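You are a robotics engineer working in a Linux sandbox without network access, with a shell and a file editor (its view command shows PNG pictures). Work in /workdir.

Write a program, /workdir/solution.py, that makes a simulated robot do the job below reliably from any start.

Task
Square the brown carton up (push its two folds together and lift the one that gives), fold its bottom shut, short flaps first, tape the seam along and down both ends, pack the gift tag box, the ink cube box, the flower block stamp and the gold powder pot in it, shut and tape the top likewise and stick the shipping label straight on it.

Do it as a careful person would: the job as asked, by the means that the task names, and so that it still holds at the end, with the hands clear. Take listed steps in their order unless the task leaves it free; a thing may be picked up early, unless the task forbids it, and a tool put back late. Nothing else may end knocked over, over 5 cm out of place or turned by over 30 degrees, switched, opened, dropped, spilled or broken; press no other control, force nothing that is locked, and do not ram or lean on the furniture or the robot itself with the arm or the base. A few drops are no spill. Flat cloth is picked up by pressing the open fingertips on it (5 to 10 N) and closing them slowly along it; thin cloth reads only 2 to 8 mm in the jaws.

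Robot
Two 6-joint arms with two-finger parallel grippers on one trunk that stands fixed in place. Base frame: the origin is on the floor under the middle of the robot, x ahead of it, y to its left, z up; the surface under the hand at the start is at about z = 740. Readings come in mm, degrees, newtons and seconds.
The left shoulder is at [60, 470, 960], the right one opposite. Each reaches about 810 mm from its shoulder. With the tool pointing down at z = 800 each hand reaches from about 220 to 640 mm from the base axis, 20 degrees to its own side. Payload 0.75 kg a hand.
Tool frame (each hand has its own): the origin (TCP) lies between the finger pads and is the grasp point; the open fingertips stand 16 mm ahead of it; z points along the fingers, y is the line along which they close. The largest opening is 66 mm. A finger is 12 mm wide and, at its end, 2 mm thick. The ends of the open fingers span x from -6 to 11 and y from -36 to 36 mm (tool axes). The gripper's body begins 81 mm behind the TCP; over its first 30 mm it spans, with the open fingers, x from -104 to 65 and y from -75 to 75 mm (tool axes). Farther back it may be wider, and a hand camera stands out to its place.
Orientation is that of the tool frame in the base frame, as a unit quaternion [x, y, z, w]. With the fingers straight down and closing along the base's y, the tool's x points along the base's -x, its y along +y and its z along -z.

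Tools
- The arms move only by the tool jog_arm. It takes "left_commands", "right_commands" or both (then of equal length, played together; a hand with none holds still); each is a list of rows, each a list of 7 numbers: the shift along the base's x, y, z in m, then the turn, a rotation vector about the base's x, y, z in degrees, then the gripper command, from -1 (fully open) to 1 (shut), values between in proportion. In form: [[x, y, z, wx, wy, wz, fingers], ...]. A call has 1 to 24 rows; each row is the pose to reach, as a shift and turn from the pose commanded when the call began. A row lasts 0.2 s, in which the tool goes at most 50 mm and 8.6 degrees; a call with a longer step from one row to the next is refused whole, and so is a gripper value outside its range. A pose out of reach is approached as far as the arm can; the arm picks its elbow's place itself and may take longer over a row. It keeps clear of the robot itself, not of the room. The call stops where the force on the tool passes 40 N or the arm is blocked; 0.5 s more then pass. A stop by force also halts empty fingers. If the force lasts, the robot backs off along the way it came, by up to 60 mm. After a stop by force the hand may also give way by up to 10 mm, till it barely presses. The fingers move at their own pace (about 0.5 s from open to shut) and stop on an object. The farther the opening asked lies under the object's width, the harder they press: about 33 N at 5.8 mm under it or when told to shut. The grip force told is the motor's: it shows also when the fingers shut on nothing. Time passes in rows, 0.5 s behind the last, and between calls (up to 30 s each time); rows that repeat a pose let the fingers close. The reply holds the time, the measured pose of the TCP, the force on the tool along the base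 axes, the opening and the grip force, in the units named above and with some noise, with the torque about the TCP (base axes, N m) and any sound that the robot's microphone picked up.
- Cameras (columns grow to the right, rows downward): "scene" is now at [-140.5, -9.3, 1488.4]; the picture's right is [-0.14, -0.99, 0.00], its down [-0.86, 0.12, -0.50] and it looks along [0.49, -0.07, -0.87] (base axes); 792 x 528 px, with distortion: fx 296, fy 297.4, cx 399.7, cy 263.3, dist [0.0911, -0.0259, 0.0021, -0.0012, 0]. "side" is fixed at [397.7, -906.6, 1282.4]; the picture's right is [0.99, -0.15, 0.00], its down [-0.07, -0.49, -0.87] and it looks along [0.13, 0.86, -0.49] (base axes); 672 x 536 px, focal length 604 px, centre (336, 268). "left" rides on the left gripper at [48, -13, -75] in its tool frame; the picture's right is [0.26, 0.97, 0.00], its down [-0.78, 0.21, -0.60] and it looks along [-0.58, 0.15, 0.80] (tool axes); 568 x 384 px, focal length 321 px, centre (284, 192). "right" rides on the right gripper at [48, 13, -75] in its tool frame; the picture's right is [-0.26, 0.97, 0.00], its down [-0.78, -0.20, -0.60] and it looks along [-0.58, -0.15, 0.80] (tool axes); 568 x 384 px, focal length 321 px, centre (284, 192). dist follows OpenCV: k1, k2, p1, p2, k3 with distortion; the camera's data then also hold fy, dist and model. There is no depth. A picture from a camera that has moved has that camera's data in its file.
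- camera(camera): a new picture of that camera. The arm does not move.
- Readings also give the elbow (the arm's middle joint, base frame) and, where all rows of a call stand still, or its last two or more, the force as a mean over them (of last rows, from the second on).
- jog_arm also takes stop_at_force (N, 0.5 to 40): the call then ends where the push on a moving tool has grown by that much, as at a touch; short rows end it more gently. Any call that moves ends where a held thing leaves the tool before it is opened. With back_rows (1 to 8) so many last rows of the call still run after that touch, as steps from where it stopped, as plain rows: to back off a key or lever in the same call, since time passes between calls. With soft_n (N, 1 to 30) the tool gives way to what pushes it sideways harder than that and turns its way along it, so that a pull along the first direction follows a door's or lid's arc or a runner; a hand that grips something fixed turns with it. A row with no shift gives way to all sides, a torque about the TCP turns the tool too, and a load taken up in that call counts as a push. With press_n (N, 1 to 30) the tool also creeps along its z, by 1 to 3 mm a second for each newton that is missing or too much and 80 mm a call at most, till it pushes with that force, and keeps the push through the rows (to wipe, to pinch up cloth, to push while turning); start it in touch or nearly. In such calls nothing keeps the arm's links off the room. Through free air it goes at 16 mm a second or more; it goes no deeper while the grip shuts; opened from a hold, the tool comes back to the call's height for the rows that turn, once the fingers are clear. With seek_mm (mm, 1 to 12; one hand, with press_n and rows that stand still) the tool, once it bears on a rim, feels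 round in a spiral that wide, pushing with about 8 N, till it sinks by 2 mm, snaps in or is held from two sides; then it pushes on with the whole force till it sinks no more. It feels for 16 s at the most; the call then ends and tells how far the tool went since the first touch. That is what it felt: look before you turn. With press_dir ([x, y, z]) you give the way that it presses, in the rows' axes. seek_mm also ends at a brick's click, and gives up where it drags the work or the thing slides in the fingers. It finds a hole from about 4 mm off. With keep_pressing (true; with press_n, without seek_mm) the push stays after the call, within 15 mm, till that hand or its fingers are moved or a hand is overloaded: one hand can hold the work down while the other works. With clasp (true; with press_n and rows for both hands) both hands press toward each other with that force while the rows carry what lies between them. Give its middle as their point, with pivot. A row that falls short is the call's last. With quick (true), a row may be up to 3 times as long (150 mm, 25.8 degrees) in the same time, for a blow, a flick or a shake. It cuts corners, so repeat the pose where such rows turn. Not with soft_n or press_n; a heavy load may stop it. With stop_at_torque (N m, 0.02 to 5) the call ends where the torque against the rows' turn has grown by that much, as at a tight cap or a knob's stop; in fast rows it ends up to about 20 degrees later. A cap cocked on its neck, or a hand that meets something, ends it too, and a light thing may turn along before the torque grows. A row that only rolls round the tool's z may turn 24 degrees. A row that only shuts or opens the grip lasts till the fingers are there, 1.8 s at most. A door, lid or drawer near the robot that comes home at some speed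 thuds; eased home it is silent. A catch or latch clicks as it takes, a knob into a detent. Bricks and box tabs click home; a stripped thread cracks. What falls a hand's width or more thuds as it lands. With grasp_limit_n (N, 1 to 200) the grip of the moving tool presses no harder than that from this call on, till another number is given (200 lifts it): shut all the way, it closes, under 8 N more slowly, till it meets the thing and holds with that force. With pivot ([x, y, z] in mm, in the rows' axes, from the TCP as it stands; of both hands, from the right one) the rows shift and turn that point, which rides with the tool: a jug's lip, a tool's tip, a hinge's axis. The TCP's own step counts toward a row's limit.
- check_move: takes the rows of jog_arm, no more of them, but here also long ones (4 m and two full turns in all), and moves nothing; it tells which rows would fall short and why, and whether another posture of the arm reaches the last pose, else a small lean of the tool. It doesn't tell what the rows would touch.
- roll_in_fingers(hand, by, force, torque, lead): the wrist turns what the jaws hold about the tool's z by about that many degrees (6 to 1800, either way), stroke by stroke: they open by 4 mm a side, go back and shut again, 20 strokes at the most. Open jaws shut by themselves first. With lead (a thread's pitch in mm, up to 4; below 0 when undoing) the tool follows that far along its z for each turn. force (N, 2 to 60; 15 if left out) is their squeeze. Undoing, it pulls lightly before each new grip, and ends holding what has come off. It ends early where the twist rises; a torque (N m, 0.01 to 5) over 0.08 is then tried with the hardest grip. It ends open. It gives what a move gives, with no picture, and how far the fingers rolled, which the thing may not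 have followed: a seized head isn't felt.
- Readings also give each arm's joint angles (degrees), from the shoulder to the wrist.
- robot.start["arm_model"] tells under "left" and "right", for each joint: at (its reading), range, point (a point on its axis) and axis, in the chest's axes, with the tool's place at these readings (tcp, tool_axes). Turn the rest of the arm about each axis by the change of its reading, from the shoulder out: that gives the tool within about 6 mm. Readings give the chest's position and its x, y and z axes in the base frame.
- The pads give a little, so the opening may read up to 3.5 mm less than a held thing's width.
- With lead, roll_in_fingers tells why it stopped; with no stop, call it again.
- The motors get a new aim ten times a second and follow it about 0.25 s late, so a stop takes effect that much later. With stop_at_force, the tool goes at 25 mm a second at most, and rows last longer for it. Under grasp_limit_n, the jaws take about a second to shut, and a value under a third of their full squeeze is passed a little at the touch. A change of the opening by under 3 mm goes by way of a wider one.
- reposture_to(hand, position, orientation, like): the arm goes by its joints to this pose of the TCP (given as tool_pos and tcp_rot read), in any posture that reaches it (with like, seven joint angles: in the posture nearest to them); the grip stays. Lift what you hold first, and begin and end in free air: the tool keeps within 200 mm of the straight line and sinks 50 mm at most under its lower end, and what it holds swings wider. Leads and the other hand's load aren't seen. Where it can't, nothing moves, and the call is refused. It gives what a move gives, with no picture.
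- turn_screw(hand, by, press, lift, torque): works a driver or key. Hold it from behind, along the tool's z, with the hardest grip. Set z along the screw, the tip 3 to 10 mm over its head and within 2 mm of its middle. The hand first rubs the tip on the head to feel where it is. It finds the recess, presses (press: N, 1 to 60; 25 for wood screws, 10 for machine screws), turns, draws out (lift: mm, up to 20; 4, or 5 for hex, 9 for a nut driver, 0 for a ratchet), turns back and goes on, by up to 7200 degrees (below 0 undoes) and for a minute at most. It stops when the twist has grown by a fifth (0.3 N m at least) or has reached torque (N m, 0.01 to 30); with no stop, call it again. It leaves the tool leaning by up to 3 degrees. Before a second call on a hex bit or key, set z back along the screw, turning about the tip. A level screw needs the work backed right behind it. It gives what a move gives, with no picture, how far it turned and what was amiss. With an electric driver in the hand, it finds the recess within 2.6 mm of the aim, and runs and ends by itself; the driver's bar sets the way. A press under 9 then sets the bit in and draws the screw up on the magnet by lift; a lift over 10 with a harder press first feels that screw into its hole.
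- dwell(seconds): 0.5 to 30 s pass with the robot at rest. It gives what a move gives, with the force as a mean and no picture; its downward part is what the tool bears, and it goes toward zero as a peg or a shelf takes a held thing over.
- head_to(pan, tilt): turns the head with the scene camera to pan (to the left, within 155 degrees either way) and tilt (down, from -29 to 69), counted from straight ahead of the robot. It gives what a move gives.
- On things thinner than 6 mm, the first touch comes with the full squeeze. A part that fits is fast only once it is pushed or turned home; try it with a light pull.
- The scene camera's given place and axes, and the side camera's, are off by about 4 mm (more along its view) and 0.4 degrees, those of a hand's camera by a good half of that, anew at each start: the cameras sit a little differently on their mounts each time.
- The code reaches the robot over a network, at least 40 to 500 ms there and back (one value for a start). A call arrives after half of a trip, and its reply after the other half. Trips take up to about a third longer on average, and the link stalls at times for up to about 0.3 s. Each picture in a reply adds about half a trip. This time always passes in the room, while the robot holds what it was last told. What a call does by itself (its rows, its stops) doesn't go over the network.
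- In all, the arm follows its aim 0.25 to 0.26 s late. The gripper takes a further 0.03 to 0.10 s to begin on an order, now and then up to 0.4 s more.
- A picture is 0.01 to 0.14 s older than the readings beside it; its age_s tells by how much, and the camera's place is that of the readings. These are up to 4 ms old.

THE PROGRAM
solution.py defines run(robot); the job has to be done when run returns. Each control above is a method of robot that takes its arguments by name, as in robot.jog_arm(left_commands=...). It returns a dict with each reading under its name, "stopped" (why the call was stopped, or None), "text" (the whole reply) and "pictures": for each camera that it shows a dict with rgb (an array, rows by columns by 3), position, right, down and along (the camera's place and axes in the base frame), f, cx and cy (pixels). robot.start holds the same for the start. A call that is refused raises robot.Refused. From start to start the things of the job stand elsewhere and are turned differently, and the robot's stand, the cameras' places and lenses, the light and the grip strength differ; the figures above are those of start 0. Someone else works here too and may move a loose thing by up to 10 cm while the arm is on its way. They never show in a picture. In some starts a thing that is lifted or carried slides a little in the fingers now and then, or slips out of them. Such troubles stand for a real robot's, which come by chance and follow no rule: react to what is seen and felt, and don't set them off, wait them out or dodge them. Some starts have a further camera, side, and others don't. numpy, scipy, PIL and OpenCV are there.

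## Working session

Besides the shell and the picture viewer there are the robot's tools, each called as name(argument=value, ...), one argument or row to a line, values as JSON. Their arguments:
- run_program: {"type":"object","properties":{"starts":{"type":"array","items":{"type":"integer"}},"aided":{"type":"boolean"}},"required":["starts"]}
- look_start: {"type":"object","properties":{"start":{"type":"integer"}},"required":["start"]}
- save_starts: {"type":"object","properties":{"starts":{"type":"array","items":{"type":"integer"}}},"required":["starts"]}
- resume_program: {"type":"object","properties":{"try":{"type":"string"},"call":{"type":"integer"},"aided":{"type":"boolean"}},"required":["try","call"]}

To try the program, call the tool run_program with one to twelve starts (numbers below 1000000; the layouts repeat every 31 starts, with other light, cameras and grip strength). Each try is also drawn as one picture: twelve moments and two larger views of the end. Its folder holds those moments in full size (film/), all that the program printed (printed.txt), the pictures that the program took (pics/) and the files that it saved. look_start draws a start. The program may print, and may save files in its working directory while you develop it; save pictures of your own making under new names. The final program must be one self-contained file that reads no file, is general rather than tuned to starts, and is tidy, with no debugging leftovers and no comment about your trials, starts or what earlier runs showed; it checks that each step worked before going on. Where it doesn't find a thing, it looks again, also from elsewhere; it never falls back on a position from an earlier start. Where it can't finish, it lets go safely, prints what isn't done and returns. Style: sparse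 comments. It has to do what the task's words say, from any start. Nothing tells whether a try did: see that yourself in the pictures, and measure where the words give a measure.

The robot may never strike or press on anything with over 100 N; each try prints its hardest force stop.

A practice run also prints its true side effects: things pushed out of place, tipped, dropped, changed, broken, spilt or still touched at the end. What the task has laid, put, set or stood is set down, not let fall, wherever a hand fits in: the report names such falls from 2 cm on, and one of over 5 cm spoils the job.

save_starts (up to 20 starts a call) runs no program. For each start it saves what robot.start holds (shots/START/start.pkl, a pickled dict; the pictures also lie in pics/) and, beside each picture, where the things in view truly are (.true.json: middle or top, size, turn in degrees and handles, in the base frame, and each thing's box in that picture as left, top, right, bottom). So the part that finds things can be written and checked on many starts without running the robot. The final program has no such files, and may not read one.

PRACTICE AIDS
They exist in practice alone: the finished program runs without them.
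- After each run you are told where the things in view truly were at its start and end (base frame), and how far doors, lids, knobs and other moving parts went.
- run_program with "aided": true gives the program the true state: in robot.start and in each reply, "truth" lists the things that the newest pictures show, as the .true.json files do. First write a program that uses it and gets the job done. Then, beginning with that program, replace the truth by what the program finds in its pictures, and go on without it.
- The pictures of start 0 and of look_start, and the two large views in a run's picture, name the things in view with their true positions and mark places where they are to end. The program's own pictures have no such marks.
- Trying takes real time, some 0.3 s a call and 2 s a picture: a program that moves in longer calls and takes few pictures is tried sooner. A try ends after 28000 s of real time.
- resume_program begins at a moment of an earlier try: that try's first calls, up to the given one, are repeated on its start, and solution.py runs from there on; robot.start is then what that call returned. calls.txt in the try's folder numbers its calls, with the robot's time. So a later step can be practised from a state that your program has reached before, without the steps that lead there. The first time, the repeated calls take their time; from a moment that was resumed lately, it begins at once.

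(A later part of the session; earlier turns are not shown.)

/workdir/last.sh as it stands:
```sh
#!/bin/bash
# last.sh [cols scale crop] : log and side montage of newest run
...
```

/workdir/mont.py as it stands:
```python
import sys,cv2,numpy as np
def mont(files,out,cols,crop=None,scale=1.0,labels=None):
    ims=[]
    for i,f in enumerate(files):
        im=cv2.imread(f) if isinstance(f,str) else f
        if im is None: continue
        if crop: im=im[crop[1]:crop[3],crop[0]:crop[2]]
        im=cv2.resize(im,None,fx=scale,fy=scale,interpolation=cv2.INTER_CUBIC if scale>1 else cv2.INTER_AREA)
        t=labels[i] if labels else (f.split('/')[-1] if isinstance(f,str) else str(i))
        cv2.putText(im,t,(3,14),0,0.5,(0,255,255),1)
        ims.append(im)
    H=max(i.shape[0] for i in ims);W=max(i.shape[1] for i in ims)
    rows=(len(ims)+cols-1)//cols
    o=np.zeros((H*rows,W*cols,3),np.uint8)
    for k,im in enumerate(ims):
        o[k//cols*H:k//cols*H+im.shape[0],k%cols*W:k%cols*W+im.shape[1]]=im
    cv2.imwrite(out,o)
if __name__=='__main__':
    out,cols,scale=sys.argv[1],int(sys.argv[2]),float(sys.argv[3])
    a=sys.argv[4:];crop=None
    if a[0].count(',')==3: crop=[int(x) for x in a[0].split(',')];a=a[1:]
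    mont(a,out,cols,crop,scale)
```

resume_program(
  try="042_start1",
  call=192,
  aided=true,
)

```text
start 1: the program ran to its end; ended at 331 s after 34 calls; force stops 0; side effects: wc carton back bottom is still touched; wc carton front bottom is still touched; wc gun is still touched; picture: runs/043_start1/film.png
truly, at the start (base frame, mm): brown carton middle [486.0, 75.0, 742.0], turned -84.0 degrees; gift tag box middle [414.0, 386.0, 763.0], turned 177.0 degrees; brown carton inside top [446.0, 71.0, 818.0], turned -84.0 degrees; ink cube box middle [417.0, 456.0, 761.0], turned 177.0 degrees; flower block stamp middle [410.0, 312.0, 761.0], turned 177.0 degrees; gold powder pot middle [407.0, 240.0, 768.0], turned 177.0 degrees; shipping label middle [450.0, -440.0, 815.0], turned -112.0 degrees; brown carton back bottom flap middle [417.0, -82.0, 751.0], turned to 0.0 degrees (shut 90.0, open 0.0); brown carton right bottom flap middle [424.0, -112.0, 744.0], turned to -0.0 degrees (shut 90.0, open 0.0); brown carton front bottom flap middle [402.0, 67.0, 742.0], turned to 0.0 degrees (shut 90.0, open 0.0); brown carton left bottom flap middle [403.0, 97.0, 748.0], turned to 0.0 degrees (shut 90.0, open 0.0); brown carton back wall middle [500.0, -74.0, 751.0], turned to 178.0 degrees (shut 90.0, open 0.0); brown carton right wall middle [503.0, -104.0, 744.0], turned to 2.0 degrees (shut 90.0, open 0.0); brown carton left wall middle [483.0, 105.0, 748.0], turned to 2.0 degrees (shut 90.0, open 0.0); brown carton back top flap middle [584.0, -66.0, 751.0], turned to 0.0 degrees (shut 90.0, open 0.0); order board middle [412.0, 348.0, 744.0], turned 177.0 degrees
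truly, at the end (base frame, mm): brown carton middle [411.0, -11.0, 861.0], turned -25.0 degrees; gift tag box middle [414.0, 386.0, 763.0], turned 177.0 degrees; brown carton inside top [444.0, 58.0, 901.0], turned -25.0 degrees; ink cube box middle [417.0, 456.0, 761.0], turned 177.0 degrees; flower block stamp middle [410.0, 312.0, 761.0], turned 177.0 degrees; gold powder pot middle [407.0, 240.0, 768.0], turned 177.0 degrees; shipping label middle [450.0, -440.0, 815.0], turned -112.0 degrees; brown carton left bottom flap middle [384.0, 85.0, 903.0], turned to 90.0 degrees (shut 90.0, open 0.0); brown carton front bottom flap middle [427.0, 24.0, 907.0], turned to 90.3 degrees (shut 90.0, open 0.0); brown carton back bottom flap middle [466.0, 91.0, 907.0], turned to 90.3 degrees (shut 90.0, open 0.0); brown carton left wall middle [350.0, 103.0, 861.0], turned to 87.4 degrees (shut 90.0, open 0.0); teal tape gun middle [613.0, 1.0, 1012.0], turned 54.0 degrees; brown carton back wall middle [483.0, 125.0, 861.0], turned to 92.6 degrees (shut 90.0, open 0.0); brown carton right bottom flap middle [510.0, 29.0, 903.0], turned to 90.0 degrees (shut 90.0, open 0.0); brown carton left top flap middle [350.0, 103.0, 781.0], turned to 0.0 degrees (shut 90.0, open 0.0); brown carton front top flap middle [411.0, -11.0, 778.0], turned to 0.9 degrees (shut 90.0, open 0.0)
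truly, parts that move: brown carton back bottom flap turns from 90 (shut) to 0 (open) degrees: 0 at the start, 0 to 90.3 on the way, 90.3 at the end; brown carton right bottom flap turns from 90 (shut) to 0 (open) degrees: -0 at the start, -0 to 90 on the way, 90 at the end; brown carton front bottom flap turns from 90 (shut) to 0 (open) degrees: 0 at the start, -1.5 to 90.3 on the way, 90.3 at the end; brown carton left bottom flap turns from 90 (shut) to 0 (open) degrees: 0 at the start, 0 to 95.9 on the way, 90 at the end; brown carton back wall turns from 90 (shut) to 0 (open) degrees: 178 at the start, 92.5 to 178 on the way, 92.6 at the end; brown carton right wall turns from 90 (shut) to 0 (open) degrees: 2 at the start, 2 to 87.5 on the way, 87.4 at the end; brown carton left wall turns from 90 (shut) to 0 (open) degrees: 2 at the start, 2 to 87.5 on the way, 87.4 at the end; brown carton back top flap turns from 90 (shut) to 0 (open) degrees: 0 at the start, 0 to 0.1 on the way, 0.1 at the end
```

```bash
cd /workdir && ./last.sh 3 0.8 50,0,620,480
```

```text
/workdir/runs/043_start1 19:06:46
[198 287s]  th87 B[89 88 43 42] T[0 ? 1 ? box [429.8  51.7 866.6] y-91 [0.04, -0.03, 1.0] | le[-2.   0.8  1.1] F[ 5 -1  0] re[1.  0.1 0.6] F[ 2  2 -4]
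[201 292s]  th87 B[89 88 44 42] T[0 ? 1 ? box [447.4  55.8 862. ] y-26 [0.01, 0.01, 1.0] | le[-0.3  0.3 -0.6] F[-2  3  4] re[1.9 0.2 2.9] F[ 4  2 -4]
[205 297s]  th87 B[88 88 38 42] T[0 ? 1 ? box [445.8  56.4 861. ] y-26 [0.01, 0.0, 1.0] | le[-0.2  0.9  0.1] F[ 3 -6 -3] re[2.  0.4 4. ] F[ 3  1 -3]
[205 297s] CKPT turned real 92
[211 308s]  th87 B[89 89 56 60] T[0 ? ? ? box [446.2  56.2 861.1] y-26 [0.0, 0.0, 1.0] | le[-1.  -0.8  0.4] F[ 0 -2  9] re[2.5 0.3 6.2] F[ 3  2 -2]
[214 311s]  th87 B[90 90 90 90] T[0 ? 1 ? box [446.   56.6 861. ] y-26 [0.01, 0.0, 1.0] | le[-0.5  1.2 -0.7] F[-1 -4 22] re[2.6 0.3 6.6] F[ 2  1 -2]
[214 311s] CKPT shut real 112
[219 319s] [49.2  0.2  6.5]
[226 330s]  th87 B[90 90 90 90] T[0 ? 1 ? box [446.   56.6 861. ] y-26 [0.01, 0.0, 1.0] | le[-0.6  1.4 -0.8] F[ 0 -1 21] re[-0.2  1.  -0.2] F[-1  0 -8]
[226 330s] [('teal tape gun', [613.0, 1.0, 1011.0], 54.0, 125, [[566.0, -35.0, 1085.0]], [307.0, 125.0, 58.0])]
[226 330s] CKPT gun real 150
```

View /workdir/v/a.png

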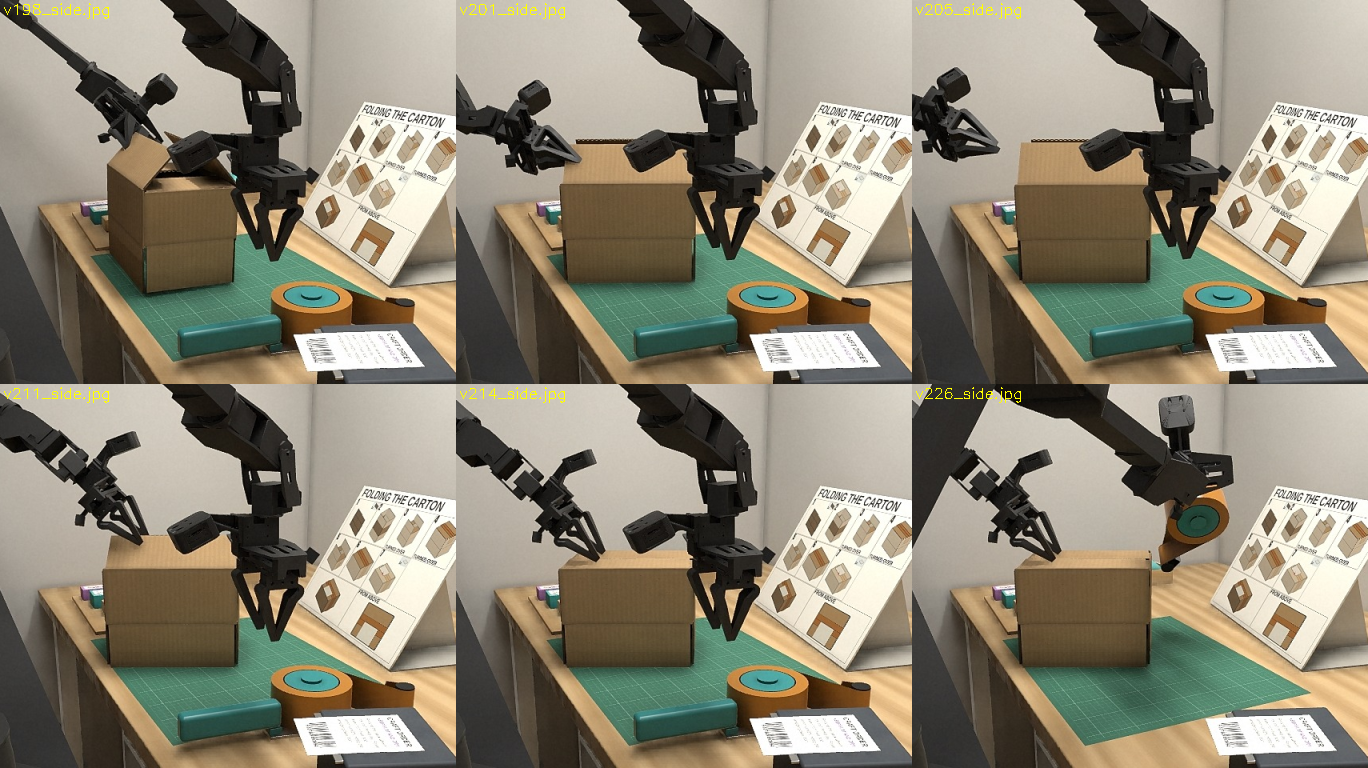

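```bash
cd /workdir && ls runs/043*/film runs/043*/pics | head -50; tail -14 runs/043*/calls.txt; python3 mont.py v/a.png 3 0.7 0,0,800,600 $(ls runs/043*/film/* | tail -6)
```

```text
runs/043_start1/film:
00_246s.png
01_260s.png
02_274s.png
03_287s.png
04_293s.png
05_298s.png
06_298s.png
07_308s.png
08_311s.png
09_328s.png
10_331s.png
11_331s.png

runs/043_start1/pics:
239_side.json
239_side.png
244_scene.json
244_scene.png
245_side.json
245_side.png
247_scene.json
247_scene.png
248_side.json
248_side.png
251_scene.json
251_scene.png
252_side.json
252_side.png
257_scene.json
257_scene.png
258_side.json
258_side.png
260_scene.json
260_scene.png
261_side.json
261_side.png
273_scene.json
273_scene.png
274_side.json
274_side.png
213 310.8 s camera
214 311.2 s camera
215 313.1 s jog_arm
216 314.3 s jog_arm
217 315.4 s jog_arm
218 317.0 s jog_arm
219 319.0 s jog_arm
220 320.1 s jog_arm
221 321.9 s jog_arm
222 327.5 s jog_arm
223 329.3 s jog_arm
224 330.5 s jog_arm
225 330.7 s camera
226 331.1 s camera
```

View /workdir/v/a.png

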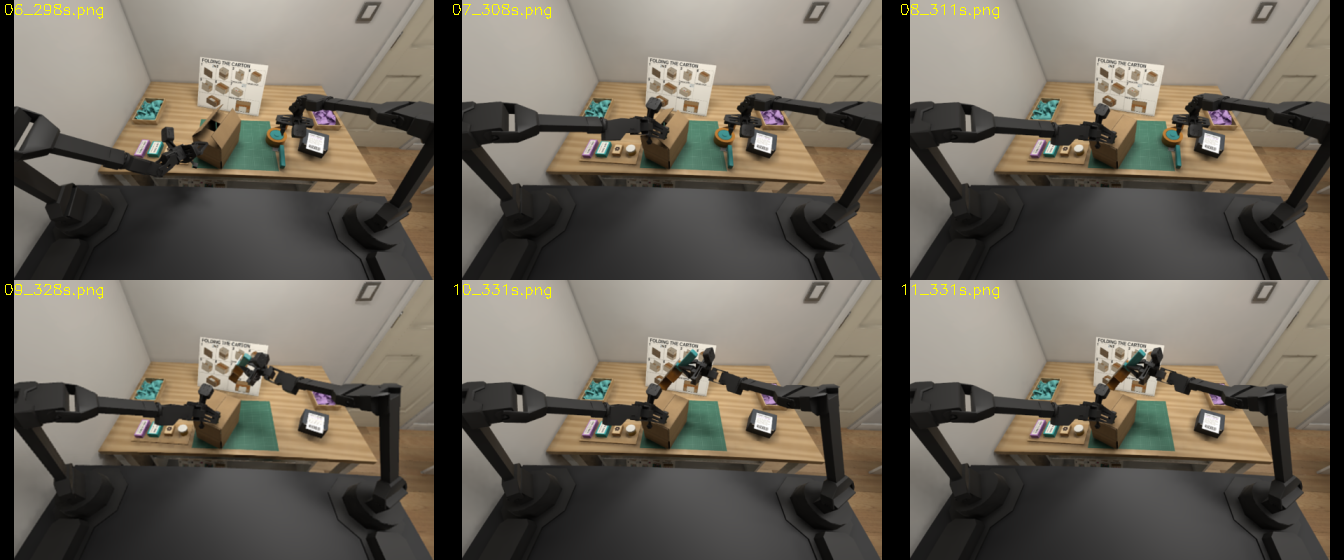

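```bash
cd /workdir && ls && ls dev src && wc -l src/*.py dev/*.py && cat build.py && cat last.sh
```

```text
build.py
dev
last.sh
mont.py
pics
runs
shots
solution.py
src
start0
v
dev:
cal1.pkl
cal2.pkl
devtools.py
dry.py
e1.py
e10.py
e11.py
e12.py
e2.py
e3.py
e4.py
e5.py
e6.py
e7.py
e8.py
e9.py
f1.py
f10.py
f11.py
f12.py
f13.py
f14.py
f15.py
f16.py
f2.py
f3.py
f4.py
f5.py
f6.py
f7.py
f8.py
f9.py
fit1.py
fit2.py
fit3.py
fit4.py
geo.py
k1.py
k2.py
kin.py
lib0.py
lib1.py
matfit.py
off.py
ov.py

src:
a_core.py
b_view.py
c_space.py
d_carton.py
   412 src/a_core.py
   265 src/b_view.py
   163 src/c_space.py
    35 src/d_carton.py
   157 dev/devtools.py
    28 dev/dry.py
    22 dev/e1.py
    15 dev/e10.py
    19 dev/e11.py
    25 dev/e12.py
    25 dev/e2.py
    12 dev/e3.py
    13 dev/e4.py
    19 dev/e5.py
    19 dev/e6.py
    20 dev/e7.py
    27 dev/e8.py
    13 dev/e9.py
    19 dev/f1.py
    20 dev/f10.py
    14 dev/f11.py
    23 dev/f12.py
    10 dev/f13.py
    22 dev/f14.py
    17 dev/f15.py
    21 dev/f16.py
    15 dev/f2.py
     7 dev/f3.py
    14 dev/f4.py
    15 dev/f5.py
    18 dev/f6.py
    23 dev/f7.py
    15 dev/f8.py
    12 dev/f9.py
    24 dev/fit1.py
    27 dev/fit2.py
    26 dev/fit3.py
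    30 dev/fit4.py
    23 dev/geo.py
    32 dev/k1.py
    15 dev/k2.py
    40 dev/kin.py
    34 dev/lib0.py
    44 dev/lib1.py
    78 dev/matfit.py
     8 dev/off.py
    20 dev/ov.py
  1955 total
import sys,glob,json
# build.py exp.py [run ckpt] | final
src=''.join(open(f).read() for f in sorted(glob.glob('/workdir/src/*.py')))
if sys.argv[1]=='final': out=src.rstrip()+'\n'
else:
    res=None
    if len(sys.argv)>2:
        d=glob.glob(f'/workdir/runs/{sys.argv[2]}*')[0]; res=open(f'{d}/ck_{sys.argv[3]}.json').read(); j=json.loads(res)
        print('try',d.split('/')[-1],'call',j['calls'],'t',j['t'],[l.strip() for l in open(d+'/calls.txt') if l.split()[0]==str(j['calls'])])
    out=src+f'RESUME={res!r}\n'+open('/workdir/dev/devtools.py').read()+open(f'/workdir/dev/{sys.argv[1]}.py').read()
    out+='''
_run=run
def run(robot):
    try: _run(robot)
    except Exception as e:
        log('CRASH',repr(e),[f'{f.name}:{f.lineno}' for f in traceback.extract_tb(e.__traceback__)][1:])
'''
compile(out,'s','exec'); open('/workdir/solution.py','w').write(out)
#!/bin/bash
# last.sh [cols scale crop] : log and side montage of newest run
D=$(ls -d /workdir/runs/* | tail -1); echo $D $(date +%T); cut -c1-${W:-260} $D/log.txt; tail -4 $D/printed.txt 2>/dev/null
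rm -f /workdir/v/a.png; F=$(ls $D/v*_${CAM:-side}.jpg 2>/dev/null); [ -n "$F" ] && python3 /workdir/mont.py /workdir/v/a.png ${1:-4} ${2:-0.8} $3 $F
```

```bash
cd /workdir && cat src/a_core.py
```

```text
import copy

import cv2
import numpy as np
from scipy.spatial.distance import cdist
from scipy.spatial.transform import Rotation

TABLE = 740.0
HANDS = ("left", "right")
SIDE = {"left": -1, "right": 1}
OPEN, SHUT = -1.0, 1.0
EX, EY, EZ = np.eye(3)


class Failed(Exception):
    """A step could not be done."""


# ---------------------------------------------------------------- geometry

def vec(*v):
    return np.array(v, float)


def unit(v):
    return np.asarray(v, float) / np.linalg.norm(v)


def wrap(a, period=360.0):
    return (a + period / 2) % period - period / 2


def cos(a):
    return np.cos(np.radians(a))


def sin(a):
    return np.sin(np.radians(a))


def heading(v):
    return np.degrees(np.arctan2(v[1], v[0]))


def rx(a):
    c, s = cos(a), sin(a)
    return np.array([[1, 0, 0], [0, c, -s], [0, s, c]])


def ry(a):
    c, s = cos(a), sin(a)
    return np.array([[c, 0, s], [0, 1, 0], [-s, 0, c]])


def rz(a):
    c, s = cos(a), sin(a)
    return np.array([[c, -s, 0], [s, c, 0], [0, 0, 1]])


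def turn(v):
    return cv2.Rodrigues(np.radians(np.asarray(v, float)))[0]


def turn_of(R):
    return Rotation.from_matrix(R).as_rotvec(degrees=True)


def frame(z, y):
    """Tool axes with the fingers along z, closing as nearly as possible along y."""
    z = unit(z)
    y = unit(np.asarray(y, float) - z * np.dot(y, z))
    return np.column_stack([np.cross(y, z), y, z])


FLANGE = np.array([[0, 0, 1.0], [0, 1, 0], [-1, 0, 0]])


def aim(yaw, pitch=90.0, roll=0.0):
    """Tool axes that point towards yaw and down by pitch; at roll 0 the jaws close level."""
    return rz(yaw) @ ry(pitch) @ rx(roll) @ FLANGE


class Pose:
    """A rigid frame."""

    def __init__(self, p, R):
        self.p, self.R = np.asarray(p, float), np.asarray(R, float)

    def __call__(self, *local):
        return np.asarray(local[0] if len(local) == 1 else local, float) @ self.R.T + self.p

    def __matmul__(self, other):
        return Pose(self(other.p), self.R @ other.R)

    def __add__(self, shift):
        return Pose(self.p + shift, self.R)

    def __sub__(self, shift):
        return Pose(self.p - shift, self.R)

    def inv(self):
        return Pose(-self.p @ self.R, self.R.T)

    def local(self, P):
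        return (np.asarray(P, float) - self.p) @ self.R

    def ahead(self, d):
        return Pose(self.p + self.R[:, 2] * d, self.R)

    def turned(self, R, about):
        return Pose(about + R @ (self.p - about), R @ self.R)

    def towards(self, other, t):
        return Pose(self.p + (other.p - self.p) * t, turn(turn_of(other.R @ self.R.T) * t) @ self.R)

    def apart(self, other):
        return np.linalg.norm(other.p - self.p), np.linalg.norm(turn_of(other.R @ self.R.T))

    @property
    def yaw(self):
        return heading(self.R[:, 0])


def gauss_newton(residual, x, steps=6, robust=None, h=1e-3):
    """Least squares; robust gives a Cauchy scale per residual. Returns x, residuals, covariance."""
    x = np.array(x, float)
    for step in range(steps):
        e = residual(x)
        J = np.stack([(residual(x + d * h) - e) / h for d in np.eye(len(x))], 1)
        w = np.ones(len(e)) if robust is None else 1 / (1 + (e / (robust * (3 if step < steps // 3 else 1))) ** 2)
        H = J.T @ (J * w[:, None]) + 1e-9 * np.eye(len(x))
        x -= np.linalg.solve(H, J.T @ (w * e))
    return x, residual(x), np.linalg.inv(H)


# ---------------------------------------------------------------- arms

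SHOULDER = {"left": vec(60, 470, 960), "right": vec(60, -470, 960)}
UPPER_ARM, FOREARM, HAND = vec(59.55, 0, 300), 300.0, 200.0
Q_LOW, Q_HIGH = vec(-175, -104, 2, -175, -105, -175), vec(175, 70, 178, 175, 126, 175)
SAG = vec(0, 0.16, 0.09, 0.2, 0.4, 0.5)
FLEX = vec(0, 0, 0.02, 0.2, 0.1, 0.1)
FRICTION = vec(0.13, 0.52, 0.5, 0.2, 0.22, 0.3)
LOAD_FRICTION = vec(0, 0.076, 0, 0, 0, 0)
COMPLIANCE = vec(0.34, 0.2, 0.14, 0.7, 0.4, 0.6)
TIP = vec(2.5, 0, 16)
NOTHING = np.zeros(3)


def chain(hand, q):
    """The tool's pose, the joints' axes and a point on each axis."""
    s, base = SIDE[hand], SHOULDER[hand]
    R0 = rz(s * q[0])
    elbow = base + R0 @ ry(q[1]) @ UPPER_ARM
    R2 = R0 @ ry(q[1] + q[2] - 90)
    wrist = elbow + R2[:, 0] * FOREARM
    R3 = R2 @ rx(s * q[3])
    R4 = R3 @ ry(q[4])
    axes = np.array([s * EZ, R0[:, 1], R0[:, 1], s * R2[:, 0], R3[:, 1], s * R4[:, 0]])
    points = np.array([base, base, elbow, wrist, wrist, wrist])
    return Pose(wrist + R4[:, 0] * HAND, R4 @ rx(s * q[5]) @ FLANGE), axes, points


def forward(hand, q):
    return chain(hand, q)[0]


def postures(hand, pose):
    """Both joint solutions for a pose (wrist bent down, bent up); none if it is too far."""
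    s = SIDE[hand]
    w = pose.p - pose.R[:, 2] * HAND - SHOULDER[hand]
    upper, offset = np.linalg.norm(UPPER_ARM), np.degrees(np.arctan2(UPPER_ARM[0], UPPER_ARM[2]))
    c = (w @ w - upper ** 2 - FOREARM ** 2) / (2 * upper * FOREARM)
    if abs(c) > 1:
        return []
    bend = np.degrees(np.arccos(c))
    q1 = heading([w[2], np.hypot(w[0], w[1])]) - heading([upper + FOREARM * c, FOREARM * sin(bend)]) - offset
    q2 = bend + offset
    M = (rz(heading(w)) @ ry(q1 + q2 - 90)).T @ pose.R @ FLANGE.T
    q3, q5 = heading([-M[2, 0], M[1, 0]]), heading([M[0, 2], M[0, 1]])
    q4 = np.degrees(np.arccos(np.clip(M[0, 0], -1, 1)))
    return [vec(s * heading(w), q1, q2, s * wrap(q3 + k), q4 * (-1 if k else 1), s * wrap(q5 + k)) for k in (0, 180)]


def room(q):
    """Degrees left to the nearest joint limit."""
    return min((q - Q_LOW).min(), (Q_HIGH - q).min())


def inverse(hand, pose, near=None):
    found = postures(hand, pose)
    if near is None:
        found = found[:1]
    if not found:
        return None
    q = found[0] if near is None else min(found, key=lambda q: np.abs(q - near).sum())
    return q if room(q) > 0 else None


def weight_torque(hand, q, load=None):
    """Gravity's torque on each joint; load is (kg, point in the tool frame)."""
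    tool, axes, points = chain(hand, q)
    base, elbow, wrist = points[0], points[2], points[3]
    masses = [(0.8, (base + 2 * elbow) / 3, 2), (0.4, 0.6 * elbow + 0.4 * wrist, 3),
              (0.4, 0.2 * elbow + 0.8 * wrist, 4), (0.9, tool(0, 0, -110), 6), (0.15, tool(-80, 0, -100), 6)]
    if load:
        masses.append((load[0], tool(load[1]), 6))
    torque = np.zeros(6)
    for kg, place, joints in masses:
        d = place - points[:joints]
        torque[:joints] += kg * 0.00981 * (d[:, 0] * axes[:joints, 1] - d[:, 1] * axes[:joints, 0])
    return torque


class Arm:
    """One arm's calibration, and the commands that make up for its sag and friction."""

    def __init__(self, hand, reading):
        self.hand = hand
        self.offset = np.zeros(6)
        self.mount = Pose(np.zeros(3), np.eye(3))
        self.load = self.cargo = None
        self.grip, self.push, self.contact = OPEN, NOTHING, TIP
        self.way = np.zeros(6)
        self.trim = np.zeros(6)
        self.update(reading)
        self.command = self.read
        self.goal = self.q

    def update(self, reading):
        h = self.hand
        self.read = Pose(reading[h + "_tool_pos"], Rotation.from_quat(reading[h + "_tcp_rot"]).as_matrix())
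        coarse = np.array(reading[h + "_joint angles"], float)[[0, 1, 3, 4, 5, 6]]
        self.q_read = coarse
        self.width = reading[h + "_gripper_width"]
        self.force = np.array(reading[h + "_contact_force"], float)

    @property
    def q(self):
        return self.q_read + self.offset + FLEX * weight_torque(self.hand, self.q_read, self.load)

    @property
    def pose(self):
        """Where the tool truly is."""
        fine = forward(self.hand, self.q_read).inv() @ self.read
        return forward(self.hand, self.q) @ fine

    @property
    def target(self):
        """Where the tool was last meant to go."""
        return forward(self.hand, self.goal)

    def motor_angles(self, q, way, push=NOTHING):
        g = weight_torque(self.hand, q, self.load)
        tool, axes, points = chain(self.hand, q)
        effort = (axes * np.cross(tool(self.contact) - points, push)).sum(1) / 1000
        return (q - self.offset - (SAG + FLEX) * g + way * (FRICTION + LOAD_FRICTION * np.abs(g))
                + COMPLIANCE * effort + self.trim)

    def halted(self):
        """After a stop the robot commands the pose that keeps the arm where it is."""
        self.goal, self.way, self.trim, self.push = self.q, np.zeros(6), np.zeros(6), NOTHING
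        self.command = forward(self.hand, self.motor_angles(self.q, self.way))

    def plan(self, track):
        """The command poses and friction directions for a run of (true joint angles, grip, push)."""
        way, before, out = self.way, self.goal, []
        for q, _, push in track:
            way = np.clip(way + (q - before) / 0.08, -1, 1)
            out.append((forward(self.hand, self.motor_angles(q, way, push)), way))
            before = q
        return out


class Rig:
    """The robot in true coordinates."""

    def __init__(self, robot):
        self.robot = robot
        self.arms = {h: Arm(h, robot.start) for h in HANDS}
        self.head = Pose(np.zeros(3), np.eye(3))
        self.mat = None
        self.things = {}

    def __getitem__(self, hand):
        return self.arms[hand]

    def call(self, name, **args):
        reply = getattr(self.robot, name)(**args)
        if "left_tool_pos" in reply:
            for arm in self.arms.values():
                arm.update(reply)
        return reply

    def look(self, name):
        view = View(self.call("camera", camera=name)["pictures"][name])
        view.name = name
        if name == "scene":
            view.pose = view.pose @ self.head
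        else:
            arm = self[name]
            view.on_tool = arm.read.inv() @ view.pose
            view.pose = arm.pose @ view.on_tool @ arm.mount
        return view

    def move(self, *stops, speed=25.0, spin=6.0, hold=1, by_joints=False, **options):
        """Straight moves through stops, each {hand: pose or (pose, grip, push)}; mm and degrees a row."""
        hands = [h for h in HANDS if any(h in stop for stop in stops)]
        tracks = {h: [(self[h].goal, self[h].grip, self[h].push)] for h in hands}
        for stop in stops:
            legs, rows = {}, 1
            for h in hands:
                q, grip, push = tracks[h][-1]
                given = stop[h] if isinstance(stop.get(h), tuple) else (stop.get(h),)
                pose, new_grip, new_push = (given + (None, None))[:3]
                if new_push is None:
                    new_push = push if pose is None else NOTHING
                start = forward(h, q)
                legs[h] = (start, q, pose or start, grip if new_grip is None else new_grip, push, new_push)
                far, angle = start.apart(legs[h][2])
                rows = max(rows, far / speed, angle / spin, np.linalg.norm(new_push - push) / 6)
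                if by_joints:
                    rows = max(rows, np.abs(self.solve(h, legs[h][2], q) - q).max() / spin)
            rows = int(np.ceil(rows - 1e-3))
            for h, (start, q0, end, grip, push, new_push) in legs.items():
                for t in np.arange(1, rows + 1) / rows:
                    if by_joints:
                        q = q0 + (self.solve(h, end, q0) - q0) * t
                    else:
                        q = self.solve(h, start.towards(end, t), tracks[h][-1][0])
                    tracks[h].append((q, grip, push + (new_push - push) * t))
        return self.play({h: track[1:] for h, track in tracks.items()}, hold, **options)

    @staticmethod
    def solve(hand, pose, near):
        q = inverse(hand, pose, near)
        if q is None:
            raise Failed(f"the {hand} arm does not reach {np.round(pose.p)}")
        return q

    def play(self, tracks, hold, **options):
        """Sends rows of (true joint angles, grip, push). Returns why the robot stopped, if it did."""
        plans = {h: self[h].plan(track) for h, track in tracks.items()}
        rows, before = [], {h: self[h].command for h in tracks}
        for i in range(len(next(iter(tracks.values())))):
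            steps = [before[h].apart(plans[h][i][0]) for h in tracks]
            parts = int(max(max(far / 49, angle / 8.4) for far, angle in steps)) + 1
            for t in np.arange(1, parts + 1) / parts:
                rows.append({h: (before[h].towards(plans[h][i][0], t), plans[h][i][1], *tracks[h][i]) for h in tracks})
            before = {h: plans[h][i][0] for h in tracks}
        rows += rows[-1:] * hold
        while rows:
            count = 0
            while count < min(24, len(rows)) and all(self[h].command.apart(rows[count][h][0])[1] < 170 for h in tracks):
                count += 1
            batch, rows = rows[:count], rows[count:]
            commands = {}
            for h in tracks:
                origin = self[h].command
                commands[h + "_commands"] = [
                    [*map(float, (row[h][0].p - origin.p) / 1000), *map(float, turn_of(row[h][0].R @ origin.R.T)),
                     float(row[h][3])] for row in batch]
            reply = self.call("jog_arm", **commands, **options)
            for h in tracks:
                arm = self[h]
                arm.command, arm.way, arm.goal, arm.grip, arm.push = batch[-1][h]
            if reply["stopped"]:
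                for arm in self.arms.values():
                    arm.halted()
                return reply["stopped"]
        return None

    def go(self, hand, *poses, grip=None, push=None, **options):
        return self.move(*[{hand: (pose, grip, push)} for pose in poses], **options)

    def jaws(self, hand, grip, rows=3, **options):
        return self.move({hand: (None, grip)}, hold=rows, **options)

    def settle(self, *hands, within=2.0, tries=2):
        """In free air, takes out what is left between where the hands are and where they should be."""
        for _ in range(tries):
            off = [h for h in hands if self[h].pose.apart(self[h].target)[0] > within]
            if not off:
                break
            for h in off:
                arm = self[h]
                error = arm.goal - arm.q
                back = (error * arm.way < 0) & (np.abs(error) > 0.15)
                arm.trim = np.clip(arm.trim + 0.7 * error, -2.5, 2.5)
                arm.way = np.where(back, 0.7 * np.sign(error), arm.way)
            self.play({h: [(self[h].goal, self[h].grip, NOTHING)] for h in off}, 1)

    def swing(self, hand, pose, near=None):
        """Goes by the joints, in free air."""
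        arm = self[hand]
        q = self.solve(hand, pose, near)
        arm.trim, arm.push = np.zeros(6), NOTHING
        way = np.clip(q - arm.q, -1, 1)
        motors = arm.motor_angles(q, way)
        command = forward(hand, motors)
        reply = self.call("reposture_to", hand=hand, position=list(map(float, command.p)),
                          orientation=list(map(float, Rotation.from_matrix(command.R).as_quat())),
                          like=list(map(float, np.insert(motors, 2, 0))))
        arm.command, arm.goal, arm.way = command, q, way
        return reply["stopped"]


def opening(mm):
    """The gripper command for an opening."""
    return float(np.clip(1 - mm / 33.0, -1, 1))
```

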